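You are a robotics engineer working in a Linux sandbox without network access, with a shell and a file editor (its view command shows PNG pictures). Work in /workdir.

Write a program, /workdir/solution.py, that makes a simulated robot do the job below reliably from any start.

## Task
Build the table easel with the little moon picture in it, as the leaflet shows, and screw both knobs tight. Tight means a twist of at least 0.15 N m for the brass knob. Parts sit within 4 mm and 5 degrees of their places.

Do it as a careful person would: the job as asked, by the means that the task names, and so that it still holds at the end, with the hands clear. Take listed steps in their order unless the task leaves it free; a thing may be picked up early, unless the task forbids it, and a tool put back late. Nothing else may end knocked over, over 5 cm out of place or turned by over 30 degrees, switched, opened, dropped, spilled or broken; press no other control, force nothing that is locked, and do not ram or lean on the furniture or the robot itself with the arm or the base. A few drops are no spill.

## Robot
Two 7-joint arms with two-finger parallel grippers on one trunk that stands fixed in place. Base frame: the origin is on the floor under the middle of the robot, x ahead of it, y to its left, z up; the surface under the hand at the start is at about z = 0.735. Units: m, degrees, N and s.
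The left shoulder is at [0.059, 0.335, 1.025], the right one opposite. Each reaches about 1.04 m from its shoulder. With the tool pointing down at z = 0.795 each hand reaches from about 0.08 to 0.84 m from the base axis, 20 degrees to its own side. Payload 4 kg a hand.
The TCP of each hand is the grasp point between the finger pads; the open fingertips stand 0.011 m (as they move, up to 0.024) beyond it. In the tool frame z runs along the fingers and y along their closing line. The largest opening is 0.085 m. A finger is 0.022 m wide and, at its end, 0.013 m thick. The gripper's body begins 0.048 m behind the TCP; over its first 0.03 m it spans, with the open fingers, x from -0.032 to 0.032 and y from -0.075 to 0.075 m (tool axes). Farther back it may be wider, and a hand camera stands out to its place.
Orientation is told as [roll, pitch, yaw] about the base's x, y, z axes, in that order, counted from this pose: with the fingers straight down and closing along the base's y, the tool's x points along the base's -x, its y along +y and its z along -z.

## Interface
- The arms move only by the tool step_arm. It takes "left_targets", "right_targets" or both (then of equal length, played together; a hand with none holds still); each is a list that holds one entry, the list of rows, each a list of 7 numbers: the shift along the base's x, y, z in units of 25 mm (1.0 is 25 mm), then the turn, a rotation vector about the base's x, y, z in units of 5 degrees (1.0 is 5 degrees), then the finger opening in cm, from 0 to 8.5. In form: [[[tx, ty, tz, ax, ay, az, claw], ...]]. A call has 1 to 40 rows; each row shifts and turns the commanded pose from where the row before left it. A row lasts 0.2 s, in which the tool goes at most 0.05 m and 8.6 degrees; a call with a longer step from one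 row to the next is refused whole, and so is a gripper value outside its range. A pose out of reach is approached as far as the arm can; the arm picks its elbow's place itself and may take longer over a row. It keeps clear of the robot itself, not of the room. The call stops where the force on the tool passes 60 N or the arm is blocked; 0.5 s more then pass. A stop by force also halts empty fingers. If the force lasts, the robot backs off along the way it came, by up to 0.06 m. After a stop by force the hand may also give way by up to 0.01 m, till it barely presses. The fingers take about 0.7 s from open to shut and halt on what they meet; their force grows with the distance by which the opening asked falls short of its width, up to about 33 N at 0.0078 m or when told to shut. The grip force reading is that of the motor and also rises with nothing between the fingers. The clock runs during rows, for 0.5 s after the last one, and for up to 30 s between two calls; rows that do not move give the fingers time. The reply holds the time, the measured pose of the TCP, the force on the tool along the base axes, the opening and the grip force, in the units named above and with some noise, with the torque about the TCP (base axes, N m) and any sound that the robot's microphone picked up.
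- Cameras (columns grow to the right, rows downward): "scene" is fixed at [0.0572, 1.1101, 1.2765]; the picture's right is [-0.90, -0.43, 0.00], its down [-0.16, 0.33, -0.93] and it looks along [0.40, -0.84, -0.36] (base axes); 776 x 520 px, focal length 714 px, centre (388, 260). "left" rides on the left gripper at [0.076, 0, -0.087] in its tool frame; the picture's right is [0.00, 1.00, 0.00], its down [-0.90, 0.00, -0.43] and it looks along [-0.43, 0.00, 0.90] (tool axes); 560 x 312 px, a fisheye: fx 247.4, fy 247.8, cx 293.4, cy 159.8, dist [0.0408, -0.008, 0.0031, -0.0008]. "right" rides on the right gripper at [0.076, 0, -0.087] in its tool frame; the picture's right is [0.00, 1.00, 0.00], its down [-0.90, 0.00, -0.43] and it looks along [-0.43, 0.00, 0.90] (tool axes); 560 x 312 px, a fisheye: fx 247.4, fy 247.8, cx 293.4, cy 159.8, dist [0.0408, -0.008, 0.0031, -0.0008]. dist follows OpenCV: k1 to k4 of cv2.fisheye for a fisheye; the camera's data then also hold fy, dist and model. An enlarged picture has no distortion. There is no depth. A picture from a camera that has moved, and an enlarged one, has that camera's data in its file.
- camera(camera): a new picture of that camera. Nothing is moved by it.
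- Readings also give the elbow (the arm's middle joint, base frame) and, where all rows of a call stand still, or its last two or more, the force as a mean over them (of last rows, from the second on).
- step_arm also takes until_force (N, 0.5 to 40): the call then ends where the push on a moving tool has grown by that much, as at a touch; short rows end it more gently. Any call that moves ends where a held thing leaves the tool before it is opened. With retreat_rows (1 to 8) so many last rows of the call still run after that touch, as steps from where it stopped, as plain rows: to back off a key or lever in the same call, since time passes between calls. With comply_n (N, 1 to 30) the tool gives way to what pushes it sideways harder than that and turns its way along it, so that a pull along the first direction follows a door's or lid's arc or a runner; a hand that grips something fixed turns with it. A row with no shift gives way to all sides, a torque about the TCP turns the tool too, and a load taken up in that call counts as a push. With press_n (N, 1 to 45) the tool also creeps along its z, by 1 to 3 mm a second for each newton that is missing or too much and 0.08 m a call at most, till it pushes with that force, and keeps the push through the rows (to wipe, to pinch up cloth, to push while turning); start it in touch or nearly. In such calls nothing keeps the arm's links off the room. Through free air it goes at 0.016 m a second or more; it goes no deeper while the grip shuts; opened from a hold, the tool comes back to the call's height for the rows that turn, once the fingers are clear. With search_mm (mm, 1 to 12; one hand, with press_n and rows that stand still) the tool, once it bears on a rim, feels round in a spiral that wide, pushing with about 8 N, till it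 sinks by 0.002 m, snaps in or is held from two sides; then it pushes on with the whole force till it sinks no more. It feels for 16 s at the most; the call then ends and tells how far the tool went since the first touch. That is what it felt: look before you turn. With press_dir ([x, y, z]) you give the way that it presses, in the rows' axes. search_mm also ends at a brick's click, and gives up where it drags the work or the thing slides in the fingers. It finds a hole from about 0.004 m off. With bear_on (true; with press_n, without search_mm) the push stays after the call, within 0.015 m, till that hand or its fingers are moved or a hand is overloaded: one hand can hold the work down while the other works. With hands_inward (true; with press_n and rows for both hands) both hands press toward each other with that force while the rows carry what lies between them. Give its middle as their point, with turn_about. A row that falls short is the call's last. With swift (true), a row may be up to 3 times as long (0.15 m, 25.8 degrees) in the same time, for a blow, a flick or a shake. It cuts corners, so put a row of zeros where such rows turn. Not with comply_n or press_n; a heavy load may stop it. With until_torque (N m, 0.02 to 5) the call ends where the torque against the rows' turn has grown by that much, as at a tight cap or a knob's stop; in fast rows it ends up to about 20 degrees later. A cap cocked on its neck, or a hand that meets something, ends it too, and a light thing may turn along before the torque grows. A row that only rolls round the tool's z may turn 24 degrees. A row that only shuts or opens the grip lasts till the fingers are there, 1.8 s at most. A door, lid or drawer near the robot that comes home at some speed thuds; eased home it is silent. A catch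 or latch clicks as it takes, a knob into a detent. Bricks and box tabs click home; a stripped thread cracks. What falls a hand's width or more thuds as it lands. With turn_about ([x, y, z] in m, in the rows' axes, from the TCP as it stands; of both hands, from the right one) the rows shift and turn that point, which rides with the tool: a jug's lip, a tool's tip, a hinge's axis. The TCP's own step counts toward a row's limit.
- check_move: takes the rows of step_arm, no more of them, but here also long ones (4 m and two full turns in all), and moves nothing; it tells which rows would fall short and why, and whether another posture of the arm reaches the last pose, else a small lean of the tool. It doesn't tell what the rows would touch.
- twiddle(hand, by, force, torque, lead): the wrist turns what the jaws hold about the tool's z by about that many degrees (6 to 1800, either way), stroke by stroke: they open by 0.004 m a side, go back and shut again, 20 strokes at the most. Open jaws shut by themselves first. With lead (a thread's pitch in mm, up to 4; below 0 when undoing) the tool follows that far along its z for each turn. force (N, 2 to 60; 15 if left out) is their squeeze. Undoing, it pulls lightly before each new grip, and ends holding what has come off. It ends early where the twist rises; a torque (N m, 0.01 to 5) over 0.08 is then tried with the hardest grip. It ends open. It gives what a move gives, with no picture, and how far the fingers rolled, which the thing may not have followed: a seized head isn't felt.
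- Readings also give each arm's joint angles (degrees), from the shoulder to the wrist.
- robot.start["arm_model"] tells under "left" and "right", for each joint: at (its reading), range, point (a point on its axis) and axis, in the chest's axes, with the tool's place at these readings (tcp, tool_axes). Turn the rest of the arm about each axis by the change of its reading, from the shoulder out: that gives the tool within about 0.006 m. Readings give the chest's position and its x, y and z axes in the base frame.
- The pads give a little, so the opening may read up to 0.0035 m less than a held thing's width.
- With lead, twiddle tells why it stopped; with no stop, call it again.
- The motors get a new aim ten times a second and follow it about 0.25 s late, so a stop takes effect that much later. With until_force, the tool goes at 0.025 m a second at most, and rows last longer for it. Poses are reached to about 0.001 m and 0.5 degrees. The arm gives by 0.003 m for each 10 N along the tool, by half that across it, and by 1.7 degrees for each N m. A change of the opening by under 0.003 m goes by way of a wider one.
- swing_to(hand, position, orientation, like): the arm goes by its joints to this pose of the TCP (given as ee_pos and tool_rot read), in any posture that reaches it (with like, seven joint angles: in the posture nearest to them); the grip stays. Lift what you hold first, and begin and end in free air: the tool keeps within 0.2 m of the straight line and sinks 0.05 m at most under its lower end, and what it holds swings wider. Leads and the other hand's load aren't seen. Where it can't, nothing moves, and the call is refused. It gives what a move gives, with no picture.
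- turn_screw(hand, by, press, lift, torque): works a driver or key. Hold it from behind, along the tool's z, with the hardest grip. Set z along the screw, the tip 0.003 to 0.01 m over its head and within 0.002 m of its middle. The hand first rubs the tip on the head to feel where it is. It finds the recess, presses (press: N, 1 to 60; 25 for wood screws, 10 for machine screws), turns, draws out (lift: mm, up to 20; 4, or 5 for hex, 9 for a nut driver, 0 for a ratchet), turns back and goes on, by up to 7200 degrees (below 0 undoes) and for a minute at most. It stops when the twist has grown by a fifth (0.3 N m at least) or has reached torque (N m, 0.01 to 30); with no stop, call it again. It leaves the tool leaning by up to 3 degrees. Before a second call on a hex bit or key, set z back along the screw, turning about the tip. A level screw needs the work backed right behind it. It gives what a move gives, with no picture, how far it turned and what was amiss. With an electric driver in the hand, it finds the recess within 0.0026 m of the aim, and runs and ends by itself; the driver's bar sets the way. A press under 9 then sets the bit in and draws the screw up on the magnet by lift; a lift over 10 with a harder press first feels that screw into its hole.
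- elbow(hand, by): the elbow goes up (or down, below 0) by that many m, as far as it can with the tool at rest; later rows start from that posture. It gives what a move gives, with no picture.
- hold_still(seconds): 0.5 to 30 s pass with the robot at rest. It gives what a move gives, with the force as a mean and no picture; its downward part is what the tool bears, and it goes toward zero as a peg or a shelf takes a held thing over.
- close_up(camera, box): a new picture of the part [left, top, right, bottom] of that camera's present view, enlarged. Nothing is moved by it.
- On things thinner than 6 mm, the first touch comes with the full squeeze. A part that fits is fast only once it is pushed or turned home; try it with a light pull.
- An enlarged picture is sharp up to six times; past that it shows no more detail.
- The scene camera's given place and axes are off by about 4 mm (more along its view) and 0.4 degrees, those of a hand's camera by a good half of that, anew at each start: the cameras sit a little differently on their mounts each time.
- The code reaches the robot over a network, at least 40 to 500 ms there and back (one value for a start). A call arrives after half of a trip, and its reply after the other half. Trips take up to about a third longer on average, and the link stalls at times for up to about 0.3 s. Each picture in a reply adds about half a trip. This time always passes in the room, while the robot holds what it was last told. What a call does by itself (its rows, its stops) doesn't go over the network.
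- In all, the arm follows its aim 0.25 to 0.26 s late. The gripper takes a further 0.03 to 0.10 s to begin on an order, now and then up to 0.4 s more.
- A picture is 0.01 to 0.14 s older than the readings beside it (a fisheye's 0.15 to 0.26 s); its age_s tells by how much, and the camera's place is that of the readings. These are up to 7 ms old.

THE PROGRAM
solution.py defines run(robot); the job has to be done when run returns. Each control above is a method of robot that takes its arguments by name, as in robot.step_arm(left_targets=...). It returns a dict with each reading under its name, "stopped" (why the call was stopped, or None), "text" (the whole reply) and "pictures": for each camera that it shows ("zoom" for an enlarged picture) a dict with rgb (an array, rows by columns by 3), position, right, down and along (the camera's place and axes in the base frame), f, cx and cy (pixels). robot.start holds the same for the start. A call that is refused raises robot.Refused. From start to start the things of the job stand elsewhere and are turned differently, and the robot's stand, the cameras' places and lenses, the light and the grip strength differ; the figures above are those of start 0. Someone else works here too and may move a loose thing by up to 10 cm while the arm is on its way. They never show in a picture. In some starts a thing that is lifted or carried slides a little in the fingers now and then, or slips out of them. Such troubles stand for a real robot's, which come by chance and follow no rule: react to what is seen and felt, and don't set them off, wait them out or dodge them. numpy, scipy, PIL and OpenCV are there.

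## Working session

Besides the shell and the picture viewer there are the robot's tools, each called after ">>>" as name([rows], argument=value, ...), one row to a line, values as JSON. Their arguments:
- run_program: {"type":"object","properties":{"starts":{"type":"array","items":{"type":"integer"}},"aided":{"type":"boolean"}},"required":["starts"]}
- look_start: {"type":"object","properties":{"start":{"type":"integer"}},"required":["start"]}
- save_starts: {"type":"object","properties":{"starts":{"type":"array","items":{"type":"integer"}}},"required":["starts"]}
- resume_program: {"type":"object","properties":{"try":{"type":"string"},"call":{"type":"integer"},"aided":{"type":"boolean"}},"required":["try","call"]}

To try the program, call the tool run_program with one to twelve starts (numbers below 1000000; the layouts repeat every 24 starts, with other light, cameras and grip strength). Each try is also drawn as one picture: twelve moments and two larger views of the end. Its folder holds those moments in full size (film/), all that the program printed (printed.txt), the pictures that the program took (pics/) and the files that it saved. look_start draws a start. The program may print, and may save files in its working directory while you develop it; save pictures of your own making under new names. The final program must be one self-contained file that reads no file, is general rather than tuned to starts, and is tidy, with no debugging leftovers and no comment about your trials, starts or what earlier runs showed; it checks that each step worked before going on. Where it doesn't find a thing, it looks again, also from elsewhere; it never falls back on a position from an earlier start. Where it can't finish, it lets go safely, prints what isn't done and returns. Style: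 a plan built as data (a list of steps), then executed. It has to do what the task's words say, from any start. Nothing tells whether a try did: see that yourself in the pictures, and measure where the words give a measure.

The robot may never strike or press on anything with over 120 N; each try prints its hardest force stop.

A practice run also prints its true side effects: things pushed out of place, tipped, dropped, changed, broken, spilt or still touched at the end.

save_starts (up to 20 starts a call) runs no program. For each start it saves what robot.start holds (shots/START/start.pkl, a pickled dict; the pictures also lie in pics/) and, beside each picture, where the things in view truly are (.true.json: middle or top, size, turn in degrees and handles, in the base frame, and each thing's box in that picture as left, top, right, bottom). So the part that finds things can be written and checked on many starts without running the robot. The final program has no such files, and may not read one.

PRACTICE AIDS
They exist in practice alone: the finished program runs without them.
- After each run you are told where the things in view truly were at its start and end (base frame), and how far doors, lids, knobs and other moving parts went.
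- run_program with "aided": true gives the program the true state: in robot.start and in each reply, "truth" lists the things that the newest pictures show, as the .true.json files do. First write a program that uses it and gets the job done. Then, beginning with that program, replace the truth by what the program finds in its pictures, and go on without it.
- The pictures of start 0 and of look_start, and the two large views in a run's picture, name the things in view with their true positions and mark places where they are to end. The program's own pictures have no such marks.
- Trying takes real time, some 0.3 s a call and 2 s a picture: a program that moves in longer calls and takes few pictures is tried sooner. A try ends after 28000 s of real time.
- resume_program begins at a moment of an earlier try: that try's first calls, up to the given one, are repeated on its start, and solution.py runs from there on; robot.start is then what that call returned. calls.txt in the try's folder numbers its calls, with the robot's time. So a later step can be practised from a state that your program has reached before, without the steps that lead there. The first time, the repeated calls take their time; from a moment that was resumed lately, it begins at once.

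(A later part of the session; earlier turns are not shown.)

```bash
cd /workdir; cat /tmp/kin.txt | cut -c1-250; cat > dev/fin.py <<'E'
# fin.py RUN... : parts relative to the base over time, from the aided truth (or last only)
import pickle,sys,numpy as np
def recs(r):
    out=[]
    with open(f'/workdir/runs/{r}/truth.pkl','rb') as f:
        try:
            while 1: out.append(pickle.load(f))
        except EOFError: return out
NOM={'easel ledge':(0,-21.3,34),'little moon picture':(0,-18.6,92),'easel top bar':(0,0,148)}
def rel(T):
    b=[t for t in T if t['name']=='easel base']
    if not b: return None
    b=b[0]; a=np.radians(b['yaw']); R=np.array([[np.cos(a),-np.sin(a),0],[np.sin(a),np.cos(a),0],[0,0,1]]); o=[]
    for t in T:
        if t['name'] in NOM:
            d=(np.subtract(t['centre'],b['centre'])*1e3)@R-NOM[t['name']]
            if np.linalg.norm(d)<25: o.append('%s(%.0f %.0f %.0f|%.0f t%d)'%(t['name'].split()[-1][:3],*d,(t['yaw']-b['yaw']+180)%360-180,t['tilt']))
    return 'yaw%.0f '%b['yaw']+' '.join(o)
if __name__=='__main__':
  for r in sys.argv[1:]:
    if r.startswith('-'): continue
    L=[(n,rel(T)) for n,T in recs(r)]; L=[l for l in L if l[1] and 'pic' in l[1]]
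    if '-a' in sys.argv:
        p=None
        for n,s in L:
            if s!=p: print(n,s)
            p=s
    elif L: print(r,*L[-1])
E
python3 dev/fin.py $(cd runs; ls -d 028_*); python3 dev/fin.py -a 028_start26;  python3 dev/tw.py $(cd runs; ls -d 028_*) | cut -c1-260 | sed 's/screw the \(first\|second\) knob tight//'
```

```text
2 ok bas:L10/10*(-2,-37,59) mas:L0/90 mas:L0/0*(-38,30,0) mas:L0/100 led:R0/10 LOW-52 hol:L29/29*(-186,27,0) pic:L0/10 bar:R0/10 kno:L0/10 kno:L0/10 LOW-51 hol:L29/29*(186,-27,0) sw5 el8 t651 cpu17
1 ok mas:L25/65 mas:L11/78 led:R0/10 hol:R29/29*(-40,-43,0) pic:L0/10 bar:R14/18 kno:L0/10 kno:L20/20*(6,-25,0) kno:R0/10 hol:R29/29*(40,43,0) sw3 el3 t592 cpu28
3 ok mas:R11/78 mas:L25/75 led:R0/10 pic:L0/10 bar:R0/10 kno:L0/10 kno:L0/10 sw3 el5 t517 cpu13
4 ok mas:R0/80 mas:L11/78 led:R0/10 hol:R50/50*(-51,32,0) pic:L0/10 bar:R0/10 kno:L0/10 kno:L0/10 hol:R50/50*(51,-32,0) sw2 el7 t554 cpu14
5 ok bas:L10/10*(23,0,175) mas:L11/78 mas:L0/0*(-34,-4,0) mas:L11/78 led:L0/10 hol:L30/30*(-91,47,15) pic:L0/10 bar:R0/10 kno:L0/10 kno:L0/10 hol:L30/30*(91,-47,15) sw2 el6 t667 cpu37
6 ok bas:L22/22*(12,9,179) mas:L11/78 mas:L11/88 led:R14/14*(-6,-30,44) led:R0/10 hol:L29/29*(-122,11,0) pic:L0/10 bar:R0/10 kno:L0/10 kno:L35/35*(-88,3,0) kno:L0/10 hol:L29/29*(122,-11,0) sw3 el6 t671 cpu34
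7 ok bas:L10/10*(31,-5,178) mas:L25/65 mas:L11/88 led:R0/10 pic:L14/18 bar:R0/10 kno:L0/10 kno:L0/10 sw3 el4 t543 cpu28
8 ok bas:R10/10*(15,2,162) mas:L25/75 mas:L0/0*(12,-66,45) mas:L25/75 led:R0/10 pic:L0/10 bar:R0/10 kno:L0/10 kno:L0/10 sw5 el3 t557 cpu37
9 ok bas:L10/10*(-20,12,19) mas:L0/90 mas:L0/0*(-24,10,0) mas:L0/100 led:R0/10 LOW-51 hol:L29/29*(-160,-61,0) pic:L0/10 bar:R0/10 kno:L0/10 kno:L0/10 LOW-51 hol:L29/29*(160,61,0) sw5 el9 t655 cpu105
10 ok bas:L10/10*(4,1,169) mas:L11/88 mas:L0/0*(7,-34,0) mas:L11/88 led:R0/10 pic:L0/10 bar:R0/10 kno:L0/10 kno:L0/10 sw4 el4 t562 cpu105
11 ok mas:L25/65 mas:L25/65 led:R0/10 pic:L14/18 bar:R0/10 kno:L0/10 kno:L0/10 sw2 el5 t497 cpu46
12 ok bas:L10/10*(-2,-12,176) mas:L25/65 mas:L0/0*(15,-53,45) mas:L25/75 led:R0/10 pic:L0/10 bar:R0/10 kno:L19/19*(12,-110,0) kno:R0/10 kno:L19/19*(-29,19,0) kno:L0/10 sw2 el6 t610 cpu42
14 ok mas:L0/90 mas:L0/90 led:R0/10 LOW-50 hol:L29/29*(-26,-43,0) pic:L0/10 bar:R0/10 kno:L0/10 kno:L50/50*(-36,16,0) kno:L0/10 LOW-50 hol:L29/29*(26,43,0) sw5 el10 t620 cpu21
13 ok bas:R10/10*(14,-1,177) mas:L11/88 mas:L11/88 led:R0/10 LOW-49 hol:L29/29*(-31,28,0) pic:L0/10 bar:R0/10 kno:L0/10 kno:L0/10 LOW-49 hol:L29/29*(31,-28,0) sw6 el8 t633 cpu38
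16 ok bas:L10/10*(8,-14,96) mas:L25/65 mas:L0/100 led:R0/10 hol:R50/50*(-41,17,0) pic:L0/10 bar:R0/10 kno:L0/10 kno:L0/10 LOW-49 hol:L29/29*(41,-17,0) sw5 el7 t605 cpu25
15 ok bas:L10/10*(0,-8,180) mas:L25/65 mas:L0/100 led:R0/0*(8,-27,0) led:R0/10 pic:L0/10 bar:R0/10 kno:L0/10 LOW-49 kno:L35/35*(-143,54,0) kno:L0/10 sw3 el6 t604 cpu35
18 ok mas:L25/75 mas:L10/99 led:R0/10 pic:L15/18 bar:R15/18 kno:L0/10 kno:L0/10 sw0 el4 t519 cpu15
17 ok mas:L11/78 mas:L11/78 led:R0/10 hol:R50/50*(-38,1,0) pic:L0/10 bar:R0/0*(4,5,45) bar:R0/10 kno:L0/10 kno:L0/10 hol:R50/50*(38,-1,0) sw8 el11 t629 cpu19
19 ok bas:R10/10*(16,8,169) mas:L11/78 mas:L11/88 led:R0/10 pic:L14/18 bar:R0/10 kno:L0/10 kno:L0/10 sw1 el5 t541 cpu12
028_start24 614 yaw-17 led(0 -1 -1|0 t10) bar(0 0 0|0 t10) pic(1 0 -0|0 t10)
028_start25 616 yaw65 led(0 -1 0|0 t10) bar(0 -1 0|0 t10) pic(-1 -1 -0|0 t10)
028_start26 572 yaw81 led(-1 -0 0|0 t10) bar(0 0 0|0 t10) pic(-6 -1 -0|0 t10)
028_start29 585 yaw86 led(-0 -1 0|0 t10) bar(1 -1 0|0 t10) pic(-1 -0 -0|0 t10)
028_start30 597 yaw88 led(1 -1 0|0 t10) bar(0 -1 0|0 t10) pic(-0 -1 -0|1 t10)
028_start32 498 yaw86 led(-1 0 0|1 t10) bar(-1 1 0|2 t10) pic(-2 0 -0|1 t11)
028_start36 536 yaw90 led(0 0 0|0 t10) bar(0 0 0|1 t10) pic(-1 -0 -0|1 t11)
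028_start37 526 yaw83 led(-0 0 -1|0 t10) bar(0 0 0|0 t10) pic(0 0 -0|0 t10)
028_start41 394 yaw-166 led(-0 -0 0|1 t10) bar(-1 0 1|1 t10) pic(-1 1 -0|0 t11)
028_start51 479 yaw88 led(-0 -1 -1|0 t10) bar(0 -1 0|0 t10) pic(-1 -0 -0|0 t10)
270 yaw90 led(0 -1 0|0 t10) pic(1 -1 21|0 t10)
283 yaw90 led(0 -1 0|0 t10) pic(-5 1 -0|1 t11)
322 yaw90 led(0 -1 0|0 t10) bar(1 0 1|0 t9) pic(-5 1 -0|0 t11)
362 yaw90 led(0 -1 0|0 t10) bar(-0 1 0|0 t9) pic(-5 1 -0|0 t11)
438 yaw85 led(-1 0 0|-1 t10) bar(-1 -0 0|0 t10) pic(-7 -0 -0|-1 t10)
476 yaw84 led(-1 0 0|0 t10) bar(-1 1 0|1 t10) pic(-7 1 -0|0 t10)
555 yaw81 led(-1 -0 0|0 t10) bar(0 0 0|0 t10) pic(-6 -1 -0|0 t10)
028_start24

== 9  call 401 cpu70 [277] [265] [266] [267] [266] [266] [197] [69] [17S-0.02]
   470 press z46.2: 0.19/26.0/46 0.17/26.0/46 0.12/25.8/46 0.02/25.8/46 0.19/25.3/45 0.26/25.3/45 0.26/25.3/45
== 11  call 520 cpu74 [274] [258] [260] [260] [261] [260] [197] [64] [50S-0.03]
   587 press z45.8: 0.17/25.2/46 0.15/25.2/46 0.19/25.2/46 0.22/25.2/46 0.28/25.2/46
028_start25

== 9  call 375 cpu66 [264] [259] [259] [260] [259] [259] [199] [59] [64S-0.01]
   445 press z45.4: 0.16/25.0/45 0.21/25.0/45 0.24/25.0/45 0.18/25.6/45
== 11  call 524 cpu76 [280] [259] [258] [259] [258] [259] [199] [59] [70S-0.06]
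   592 press z46.5: 0.11/25.2/46 0.17/25.2/46 0.24/25.2/46 0.23/25.2/46
028_start26

== 9  call 362 cpu39 [273] [264] [265] [266] [266] [266] [197] [69] [20S0.03]
   430 press z45.3: 0.14/25.2/45 0.25/25.2/45 0.24/25.2/45 0.24/25.2/45
== 11  call 476 cpu43 [274] [261] [259] [259] [258] [259] [199] [59] [53S-0.04]
   546 press z45.9: 0.18/25.8/46 0.14/25.8/46 0.19/25.8/46 0.23/25.8/46 0.27/25.8/46
028_start28

028_start29

== 9  call 381 cpu52 [274] [257] [258] [259] [257] [257] [198] [59] [94S-0.01]
   447 press z46.5: 0.09/25.2/46 0.17/25.2/46 0.19/25.2/46 0.25/25.2/46 0.26/25.2/46
== 11  call 496 cpu56 [272] [255] [256] [255] [256] [256] [196] [59] [94S-0.08]
   562 press z46.2: 0.17/25.1/46 0.19/25.1/46 0.16/25.1/46 0.24/25.1/46
028_start30

== 9  call 372 cpu42 [274] [264] [265] [265] [265] [264] [196] [68] [25S-0.03]
   439 press z46.2: 0.16/25.3/46 0.18/25.3/46 0.26/25.3/46 0.25/25.3/46
== 11  call 505 cpu47 [276] [258] [259] [259] [259] [259] [199] [60] [52S-0.09]
   572 press z46.1: 0.01/25.2/46 0.10/25.2/45 0.21/25.2/45 0.20/25.2/45 0.20/25.2/45 0.25/25.2/45
028_start32

== 9  call 387 cpu51 [270] [258] [257] [258] [258] [258] [198] [59] [84S-0.01]
   452 press z46.3: 0.08/25.9/46 0.06/25.5/45 0.09/25.3/44 0.18/25.3/44 0.21/25.3/44 0.21/25.3/44 0.19/25.7/43
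028_start36

== 9  call 326 cpu41 [275] [257] [257] [257] [257] [257] [198] [59] [92S-0.01]
   395 press z46.7: 0.14/25.3/47 0.17/25.3/46 0.26/25.3/46 0.24/25.7/46
== 11  call 461 cpu46 [267] [256] [256] [257] [256] [255] [197] [59] [85S-0.04]
   526 press z46.3: 0.08/25.3/46 0.17/25.3/46 0.20/25.3/46 0.23/25.3/46 0.23/25.3/46
028_start37

== 9  call 321 cpu49 [270] [255] [256] [255] [256] [254] [197] [59] [85S-0.04]
   386 press z45.8: 0.17/25.6/46 0.22/25.6/46 0.25/25.6/46 0.31/25.6/46
== 11  call 429 cpu53 [267] [258] [257] [257] [256] [257] [198] [59] [71S-0.06]
   498 press z45.7: 0.07/25.4/46 0.17/25.4/46 0.21/25.4/45 0.18/25.4/45 0.24/25.4/45
028_start41

028_start43

028_start51

== 9  call 288 cpu49 [267] [257] [257] [257] [258] [257] [197] [59] [77S0.03]
   355 press z46.5: 0.18/25.0/46 0.20/25.0/46 0.17/25.0/46 0.16/25.0/46 0.22/25.0/46
== 11  call 399 cpu53 [276] [252] [254] [254] [254] [254] [199] [54] [77S-0.06]
   467 press z46.4: 0.16/25.1/46 0.15/25.1/46 0.13/25.1/46 0.16/25.1/46 0.20/25.1/46 0.23/25.1/46 0.30/25.1/46
```

```bash
cd /workdir; dev/tr.sh 028_start26 262 286 220 | grep -v '^     '
```

```text
262 t432.6 L n4 p[723.1 222.4 900.9] r[-0.8 0.1 -95.1] F[-0.1 0.7 -0.2] T[-0.04 0.02 -0.02] w10.8   <pick_up/pick_up>
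263 t438.9 L n28 p[675.2 40.8 953.2] r[-10.6 0.1 90.7] F[0.3 -0.5 -0.3] T[0.0 0.01 -0.02] w10.8   <go/tr>
264 t441.6 R n9 p[624.3 -169.0 950.3] r[-63.5 -3.8 175.2] F[0.2 0.3 -0.3] T[-0.02 -0.01 0.0] w85.3   <aim/tr>
   refit base 0.88 (661.9 40.2 735.0 | -0.0 -0.0 90.3) moved (-0.2 -0.9 0.0 | -0.0 -0.0 -0.1) [0.72 0.76]
   refit picture 0.89 (697.2 40.8 843.6 | -11.4 1.1 91.0) moved (-0.4 -0.9 -0.5 | -0.7 0.9 0.5) [0.55 0.8]
267 t443.2 L n2 p[675.6 39.1 953.7] r[-10.2 -0.8 90.2] F[-0.1 -0.1 -0.5] T[0.01 -0.04 0.0] w10.8   <line_up/settle>
268 t444.6 L n4 p[654.8 39.0 931.0] r[-10.2 -0.8 89.7] F[-0.1 0.3 -0.4] T[-0.01 0.02 -0.04] w10.8   <line_up/settle>
269 t445.9 L n2 p[654.7 38.9 929.4] r[-10.1 -0.8 89.8] F[0.5 0.4 -1.2] T[-0.04 0.0 -0.01] w10.8   <line_up/settle>
272 t451.6 R n21 p[525.2 -109.6 967.4] r[46.4 -36.5 -11.7] F[-0.1 0.3 0.2] T[-0.03 -0.05 0.0] w85.3   <aim/tr>
   refit base 0.87 (661.9 39.6 735.0 | -0.0 -0.0 90.4) moved (-0.7 -0.0 -0.0 | -0.0 -0.0 0.1) [0.55 0.65 0.83]
   refit picture 0.84 (674.9 46.0 819.4 | -10.3 -0.9 89.6) moved (5.8 0.4 0.5 | 0.5 -0.9 -0.7) [0.46 0.88 0.71]
274 t453.1 L n2 p[649.2 34.4 927.8] r[-10.5 -0.1 90.6] F[-0.1 0.5 -1.1] T[0.04 0.0 0.0] w10.8   <line_up/settle>
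275 t454.1 L n2 p[649.2 34.4 927.4] r[-10.4 -0.1 90.6] F[-1.2 -0.9 0.2] T[-0.01 0.03 0.03] w10.8   <line_up/settle>
276 t455.1 L n2 p[650.0 33.1 927.8] r[-10.4 -0.1 90.6] F[-0.4 0.8 -0.9] T[-0.04 0.03 0.0] w10.8   <line_up/settle>
277 t456.3 {until_force: 4}  L n3 p[651.8 32.3 917.5] r[-10.4 -0.1 90.6] F[-0.7 -0.3 -0.3] T[0.02 0.0 0.0] w10.8   <push_home/feel>
278 t459.4 {until_force: 2.5}  L n12 p[652.3 33.1 910.8] r[-10.4 -0.1 90.6] F[-0.1 -0.8 -0.8] T[0.01 0.03 0.02] w10.8   <push_home/feel>
279 t461.6 {press_n: 10 press_dir: [0.185 0.001 -0.983]}  L n8 p[654.6 33.6 908.3] r[-10.5 0.1 90.6] F[-1.9 2.7 9.0] T[-0.02 0.15 -0.01] w10.8   <push_home/press>
280 t462.4 L n1 p[654.6 33.5 908.3] r[-10.5 0.0 90.6] F[-2.2 0.9 6.2] T[-0.03 0.14 -0.04] w10.8   <release/open_and_leave>
281 t463.9 L n1 p[654.5 33.6 908.3] r[-10.4 0.0 90.6] F[0.0 0.0 0.5] T[0.05 0.01 -0.02] w33.2   <open_and_leave/set_claw>
282 t465.5 L n5 p[642.5 34.2 963.0] r[-10.4 0.0 90.6] F[0.5 0.2 0.7] T[0.01 0.0 0.03] w33.2   <release/open_and_leave>
   refit base 0.87 (661.4 39.4 735.0 | -0.0 -0.0 90.4) moved (-0.2 0.5 -0.0 | 0.0 0.0 -0.0) [0.82 0.68]
   sits picture True (2.6 -0.6 -0.6 | -0.7 0.1 0.0) [0.65 0.83]
== 7 put the top bar on the studs call 284 cpu35
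285 t469.3 L n13 p[597.0 330.4 1068.3] r[9.2 19.9 -177.4] F[0.2 0.5 -0.5] T[0.01 -0.01 -0.02] w33.2   <park/tr>
286 t470.7 L n1 p[597.2 330.1 1068.1] r[9.1 19.8 -177.4] F[0.4 -0.1 -0.4] T[0.02 -0.02 0.01] w85.2   <park/set_claw>
```

```bash
cd /workdir; dev/tr.sh 028_start28 188 258 180 | grep -v '^      [a-z]' | cut -c1-200
```

```text
189 t347.0 R n4 p[561.5 -184.8 811.6] r[-0.1 0.0 174.9] F[0.1 -0.6 -0.7] T[-0.02 -0.03 -0.01] w4.9   <pick_up/pick_up>
190 t350.1 R n12 p[583.1 -74.7 997.9] r[10.1 -0.2 179.1] F[-0.1 -0.3 -1.0] T[-0.01 0.01 -0.02] w4.9   <go/tr>
191 t352.9 L n9 p[564.8 139.9 965.9] r[63.4 -4.1 -175.3] F[-0.7 0.1 0.4] T[0.01 -0.01 0.01] w85.0   <aim/tr>
   refit base 0.89 (582.2 -88.2 735.1 | -0.0 0.0 -1.1) moved (-0.4 -1.0 0.0 | 0.0 0.0 -0.0) [0.11 0.84]
   refit ledge 0.89 (583.9 -55.4 958.6 | -9.8 0.3 -0.9) moved (-0.2 -0.3 1.4 | 0.3 0.1 0.0) [0.85 0.86]
194 t354.6 R n2 p[581.8 -74.6 996.7] r[10.1 -0.2 179.1] F[0.2 0.4 0.0] T[0.02 0.0 -0.02] w4.9   <line_up/settle>
195 t355.6 R n2 p[581.5 -75.9 995.7] r[10.3 0.5 179.1] F[-0.2 -0.1 0.0] T[0.0 0.0 0.0] w4.9   <line_up/settle>
196 t356.9 R n3 p[581.7 -80.2 978.0] r[10.3 0.5 179.1] F[0.2 0.1 -1.3] T[-0.03 0.01 0.01] w4.9   <line_up/settle>
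199 t366.5 L n40 p[408.3 -16.4 1037.3] r[14.6 -52.2 -36.0] F[-0.1 0.5 0.0] T[0.02 -0.04 0.0] w85.0   <aim/tr>
200 t367.6 L n2 p[406.6 -16.4 995.8] r[14.5 -52.1 -35.8] F[-0.9 -0.4 -0.1] T[-0.05 -0.03 -0.03] w85.0   <aim/tr>
   refit base 0.83 (582.4 -86.8 735.1 | -0.0 0.0 -1.1) moved (0.1 1.4 0.0 | -0.0 0.0 0.0) [0.91 0.71 0.57]
   refit ledge 0.84 (583.0 -60.9 938.6 | -9.9 -0.4 -1.2) moved (0.1 -0.2 -0.2 | 0.0 -0.0 -0.3) [0.81 0.68 0.09]
202 t369.1 R n2 p[581.6 -77.9 978.6] r[10.6 0.1 179.1] F[0.6 0.3 -1.3] T[-0.03 0.03 -0.01] w4.9   <line_up/settle>
203 t371.2 {until_force: 4}  R n7 p[581.7 -83.3 948.1] r[10.6 0.0 179.1] F[-0.1 -0.4 -0.5] T[0.0 0.0 -0.01] w4.9   <push_home/feel>
204 t373.5 {until_force: 2.5}  R n16 p[582.1 -84.3 944.4] r[10.5 0.3 179.1] F[0.4 0.9 0.5] T[0.0 -0.02 -0.01] w5.3 STOP[row 8 (right hand): touch]  <push_home/feel>
205 t376.4 {press_n: 3 press_dir: [-0.003 -0.174 -0.985]}  R n11 p[582.0 -84.8 944.0] r[10.3 0.3 179.2] F[0.0 0.6 2.1] T[0.11 -0.11 0.0] w5.3   <ease_in/press>
206 t379.2 {press_n: 3 press_dir: [-0.003 -0.174 -0.985]}  R n11 p[581.9 -84.8 944.1] r[10.3 0.3 179.2] F[0.1 0.5 2.5] T[0.05 -0.14 0.02] w5.3   <ease_in/press>
207 t382.1 {press_n: 3 press_dir: [-0.003 -0.174 -0.985]}  R n11 p[581.7 -84.6 944.1] r[10.3 0.3 179.2] F[0.3 -1.1 1.7] T[0.08 -0.15 0.0] w5.3   <ease_in/press>
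208 t383.5 R n4 p[582.5 -80.5 977.5] r[10.5 0.1 179.2] F[0.6 0.4 0.2] T[-0.02 0.02 0.01] w5.3   <carry_out/settle>
209 t384.6 R n2 p[582.0 -79.2 977.7] r[10.5 0.1 179.2] F[1.0 0.5 -1.2] T[0.01 0.02 0.01] w5.1   <carry_out/settle>
210 t385.8 R n3 p[581.9 -74.9 996.1] r[10.5 0.1 179.2] F[0.8 -0.4 -0.5] T[-0.02 0.01 0.01] w5.1   <carry_out/settle>
211 t395.0 L n40 p[532.7 88.9 1122.5] r[44.8 -19.6 -143.0] F[-0.8 -0.4 0.0] T[0.0 -0.04 0.04] w85.0   <aim/tr>
212 t398.6 L n15 p[569.0 116.5 1004.4] r[-28.1 -48.6 -49.6] F[0.3 0.5 -0.3] T[-0.01 -0.01 0.01] w85.0   <aim/tr>
   refit base 0.87 (583.4 -88.8 735.1 | -0.0 0.0 -0.9) moved (1.1 -2.0 0.0 | -0.0 0.0 0.2) [0.1 0.78]
   refit ledge 0.86 (583.1 -55.7 957.1 | -9.7 -0.4 -0.8) moved (0.0 0.1 0.8 | 0.4 -0.4 0.2) [0.83 0.81]
215 t400.3 R n2 p[583.8 -76.5 996.0] r[10.9 -0.6 179.2] F[0.7 0.8 -0.9] T[-0.02 0.01 -0.03] w5.1   <line_up/settle>
216 t401.6 R n3 p[582.7 -78.7 978.1] r[10.8 -0.6 179.2] F[-0.3 0.2 -0.7] T[0.02 -0.01 -0.06] w5.1   <line_up/settle>
217 t402.6 R n2 p[582.7 -78.6 978.1] r[10.8 -0.6 179.2] F[-0.2 0.2 0.0] T[0.02 -0.01 0.05] w5.1   <line_up/settle>
218 t403.7 R n2 p[583.0 -78.7 976.9] r[10.9 -0.6 179.2] F[0.1 1.3 -0.3] T[-0.01 0.02 0.0] w5.1   <line_up/settle>
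219 t404.7 R n2 p[582.7 -78.8 978.0] r[10.8 -0.6 179.2] F[0.1 -0.1 -1.5] T[0.01 -0.01 0.0] w5.1   <line_up/settle>
222 t414.3 L n40 p[442.7 10.0 1124.1] r[-46.7 -11.0 48.3] F[-0.8 -0.2 -0.2] T[0.02 -0.07 0.02] w85.0   <aim/tr>
223 t418.2 L n16 p[406.7 -20.5 998.1] r[15.3 -52.2 -36.6] F[-0.2 -0.4 0.1] T[-0.03 -0.03 -0.01] w85.0   <aim/tr>
   refit base 0.82 (583.4 -87.3 735.1 | -0.0 0.0 -1.6) moved (-0.0 1.5 0.0 | -0.0 0.0 -0.7) [0.69 0.68 0.55]
   refit ledge 0.89 (583.8 -59.5 938.6 | -10.0 0.3 -0.9) moved (0.5 0.4 -0.2 | 0.1 0.0 -0.1) [0.79 0.86 0.09]
225 t419.7 R n2 p[582.6 -79.1 978.1] r[10.8 -0.4 178.4] F[-0.8 -0.1 -0.2] T[0.04 0.02 0.0] w5.1   <line_up/settle>
226 t421.7 {until_force: 4}  R n7 p[582.7 -85.1 946.8] r[10.8 -0.4 178.3] F[0.9 -0.1 0.0] T[0.0 -0.01 -0.01] w5.1   <push_home/feel>
227 t423.6 {until_force: 2.5}  R n15 p[583.0 -84.6 945.5] r[10.7 -0.3 178.3] F[-1.5 -0.2 0.9] T[-0.01 -0.02 0.02] w5.0 STOP[row 6 (right hand): touch]  <push_home/feel>
228 t426.4 {press_n: 3 press_dir: [-0.003 -0.174 -0.985]}  R n11 p[582.5 -85.1 945.0] r[10.6 -0.1 178.4] F[0.6 -0.5 2.8] T[0.07 -0.13 0.04] w5.0   <ease_in/press>
229 t429.3 {press_n: 3 press_dir: [-0.003 -0.174 -0.985]}  R n11 p[582.5 -84.9 945.0] r[10.6 -0.2 178.4] F[-0.1 0.1 2.3] T[0.12 -0.13 0.0] w5.0   <ease_in/press>
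230 t432.1 {press_n: 3 press_dir: [-0.003 -0.174 -0.985]}  R n11 p[582.9 -85.1 945.0] r[10.6 -0.1 178.4] F[0.0 0.0 1.7] T[0.11 -0.1 0.03] w5.0   <ease_in/press>
231 t433.6 R n4 p[581.8 -78.3 976.7] r[10.7 -0.3 178.4] F[-0.8 1.0 -0.4] T[-0.03 0.03 0.02] w4.7   <carry_out/settle>
232 t434.6 R n2 p[583.2 -79.2 977.6] r[10.7 -0.3 178.4] F[0.8 0.0 -0.4] T[-0.01 0.0 0.01] w4.7   <carry_out/settle>
233 t436.0 R n3 p[582.8 -76.0 995.8] r[10.9 -0.7 178.4] F[-0.9 0.1 -0.5] T[-0.02 0.01 -0.01] w4.7   <carry_out/settle>
234 t445.1 L n40 p[537.0 84.7 1125.6] r[45.1 -19.5 -142.9] F[-0.6 0.8 -0.8] T[0.0 0.0 -0.01] w85.0   <aim/tr>
235 t448.8 L n15 p[574.0 113.5 1005.9] r[-27.9 -48.9 -49.7] F[0.3 0.4 -0.8] T[0.0 -0.02 0.01] w85.0   <aim/tr>
   refit base 0.86 (583.1 -88.9 735.1 | -0.0 0.0 -1.0) moved (-0.2 -1.5 0.0 | -0.0 -0.0 0.6) [0.19 0.78]
   refit ledge 0.87 (583.9 -57.0 956.5 | -10.0 0.3 -1.5) moved (-0.1 -0.4 -0.1 | 0.0 -0.1 0.2) [0.78 0.84]
238 t450.4 R n2 p[582.3 -77.5 995.6] r[10.9 -0.7 178.9] F[-0.6 -0.2 -1.3] T[0.0 0.03 0.02] w4.7   <line_up/settle>
239 t451.7 R n3 p[581.9 -80.1 977.9] r[10.8 -0.4 178.9] F[0.2 -0.8 -0.2] T[-0.02 0.01 0.0] w4.7   <line_up/settle>
242 t461.2 L n40 p[443.2 11.6 1125.0] r[-46.6 -11.1 48.5] F[-0.1 -0.3 0.8] T[0.0 -0.01 -0.02] w85.0   <aim/tr>
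243 t465.0 L n16 p[407.3 -17.1 997.6] r[14.8 -52.3 -36.1] F[0.9 -0.3 -0.1] T[0.01 -0.01 0.0] w85.0   <aim/tr>
   refit base 0.84 (583.4 -87.5 735.2 | -0.0 0.0 -1.2) moved (0.2 1.4 0.0 | -0.0 -0.0 -0.3) [0.57 0.68 0.63]
   refit ledge 0.88 (582.7 -60.9 938.6 | -10.0 -0.1 -1.1) moved (-0.3 0.1 -0.1 | -0.0 -0.1 -0.2) [0.81 0.82 0.1]
245 t466.5 R n2 p[581.9 -78.6 977.4] r[10.8 -0.4 178.9] F[0.2 0.4 -1.0] T[-0.02 0.02 0.01] w4.7   <line_up/settle>
246 t467.6 R n2 p[582.7 -78.4 978.3] r[10.8 -0.4 178.9] F[-0.1 -0.4 0.9] T[-0.02 0.0 0.0] w4.7   <line_up/settle>
247 t469.6 {until_force: 4}  R n7 p[582.8 -84.7 946.6] r[10.8 -0.4 178.8] F[0.1 0.1 -0.8] T[0.01 -0.02 0.02] w4.7   <push_home/feel>
248 t471.6 {until_force: 2.5}  R n15 p[583.4 -85.1 945.4] r[10.8 -0.4 178.8] F[0.1 0.5 0.5] T[0.0 -0.02 0.02] w5.4 STOP[row 7 (right hand): touch]  <push_home/feel>
249 t474.5 {press_n: 3 press_dir: [-0.003 -0.174 -0.985]}  R n11 p[583.8 -84.7 945.0] r[10.6 -0.4 178.9] F[-0.4 0.5 2.0] T[0.11 -0.03 -0.02] w5.4   <ease_in/press>
250 t477.3 {press_n: 3 press_dir: [-0.003 -0.174 -0.985]}  R n11 p[583.9 -84.7 945.0] r[10.7 -0.4 178.9] F[0.0 2.0 3.4] T[0.11 -0.01 0.02] w5.4   <ease_in/press>
251 t480.2 {press_n: 3 press_dir: [-0.003 -0.174 -0.985]}  R n11 p[583.5 -85.0 944.9] r[10.9 -0.3 178.8] F[-0.4 0.7 1.7] T[0.06 -0.14 0.02] w5.4   <ease_in/press>
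252 t481.6 R n4 p[583.4 -79.1 978.3] r[11.0 -0.8 178.8] F[0.3 0.2 -1.0] T[0.0 0.0 -0.02] w4.9   <carry_out/settle>
253 t482.7 R n2 p[583.4 -79.2 978.4] r[11.0 -0.8 178.8] F[0.2 -1.1 -0.3] T[-0.01 -0.01 0.01] w4.9   <carry_out/settle>
254 t483.7 R n2 p[583.4 -79.2 978.3] r[11.0 -0.8 178.8] F[0.1 -0.5 -1.0] T[-0.01 -0.03 -0.03] w4.9   <carry_out/settle>
255 t484.8 R n2 p[583.4 -79.2 978.3] r[11.0 -0.8 178.8] F[0.9 -0.5 -0.8] T[0.0 0.01 0.01] w4.9   <carry_out/settle>
256 t486.0 R n3 p[584.1 -75.2 996.2] r[11.0 -0.8 178.8] F[0.6 0.6 0.2] T[-0.02 -0.03 0.01] w4.9   <carry_out/settle>
!! TROUBLE the ledge does not go in mount/carry_out
== 5 slide the ledge down the masts call 256 cpu53
257 t493.4 L n33 p[496.0 331.6 1068.9] r[8.9 19.9 -177.4] F[-0.1 -1.0 0.6] T[-0.03 -0.01 -0.01] w85.0   <park/tr>
!! TROUBLE CRASH Traceback (most recent call last):
  File "solution.py" line 2328 in action
    try: return step.action(work *a)
                ~~~~~~~~~~~^^^^^^^^^^
  File "solution.py" line 2111 in mount
    review(work)
    ~~~~~~^^^^^^
  File "solution.py" line 1780 in review
    put_back(work arm)
    ~~~~~~~~^^^^^^^^^^^
  File "solution.py" line 1568 in put_back
    for site in itertools.chain([stance] * free itertools.islice(free_sites(work part stance ALL_ROUND) 240)):
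                                ~~~~~~~~~^~~~~~
TypeError: cant multiply sequence by non-int of type numpy.bool
 cant multiply sequence by non-int of type numpy.bool mount/review/put_back
END t 493.4 calls 258 cpu 53.361323764
```

```bash
cd /workdir; ls; wc -l src/*; cat build.sh; ls dev | head -80; ls runs | tail -20
```

```text
__pycache__
build.sh
dev
pics
runs
shots
solution.py
src
start0
   168 src/10_geometry.py
   212 src/20_shapes.py
   270 src/25_vision.py
   226 src/30_arms.py
   344 src/40_workplace.py
   359 src/50_handling.py
   204 src/60_finding.py
   288 src/70_mounting.py
   156 src/80_plan.py
  2227 total
#!/bin/bash
# build.sh [dev] [extra python lines]
cd /workdir; cat src/*.py > solution.py
if [ "$1" = dev ]; then cat dev/tail.py >> solution.py; shift; for l in "$@"; do echo "$l" >> solution.py; done; fi
python3 -m py_compile solution.py
ds.py
e1.py
e2.py
e3.py
e4.py
e5.py
fin.py
iktest.py
kall.sh
kin.py
lay.py
lib.py
meas.py
meas2.py
meas3.py
mont.py
p1.pkl
ph.py
plan_view.py
prof.py
rl.py
show.py
src_v3
src_v4a
sub.py
t1.py
t2.py
t3.py
t4.py
t5.py
t6.py
t7.py
t8.py
t9.py
tail.py
tr.sh
tw.py
u1.py
u2.py
u3.py
u4.py
u5.py
u6.py
u7.py
u8.py
u9.py
v1.py
v1b.py
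v2.py
v3.py
v4.py
w6.py
why.py
why2.py
whyh.py
xlib.py
026_start32
026_start36
026_start37
026_start39
026_start41
026_start43
026_start51
027_start30
028_start24
028_start25
028_start26
028_start28
028_start29
028_start30
028_start32
028_start36
028_start37
028_start41
028_start43
028_start51
```

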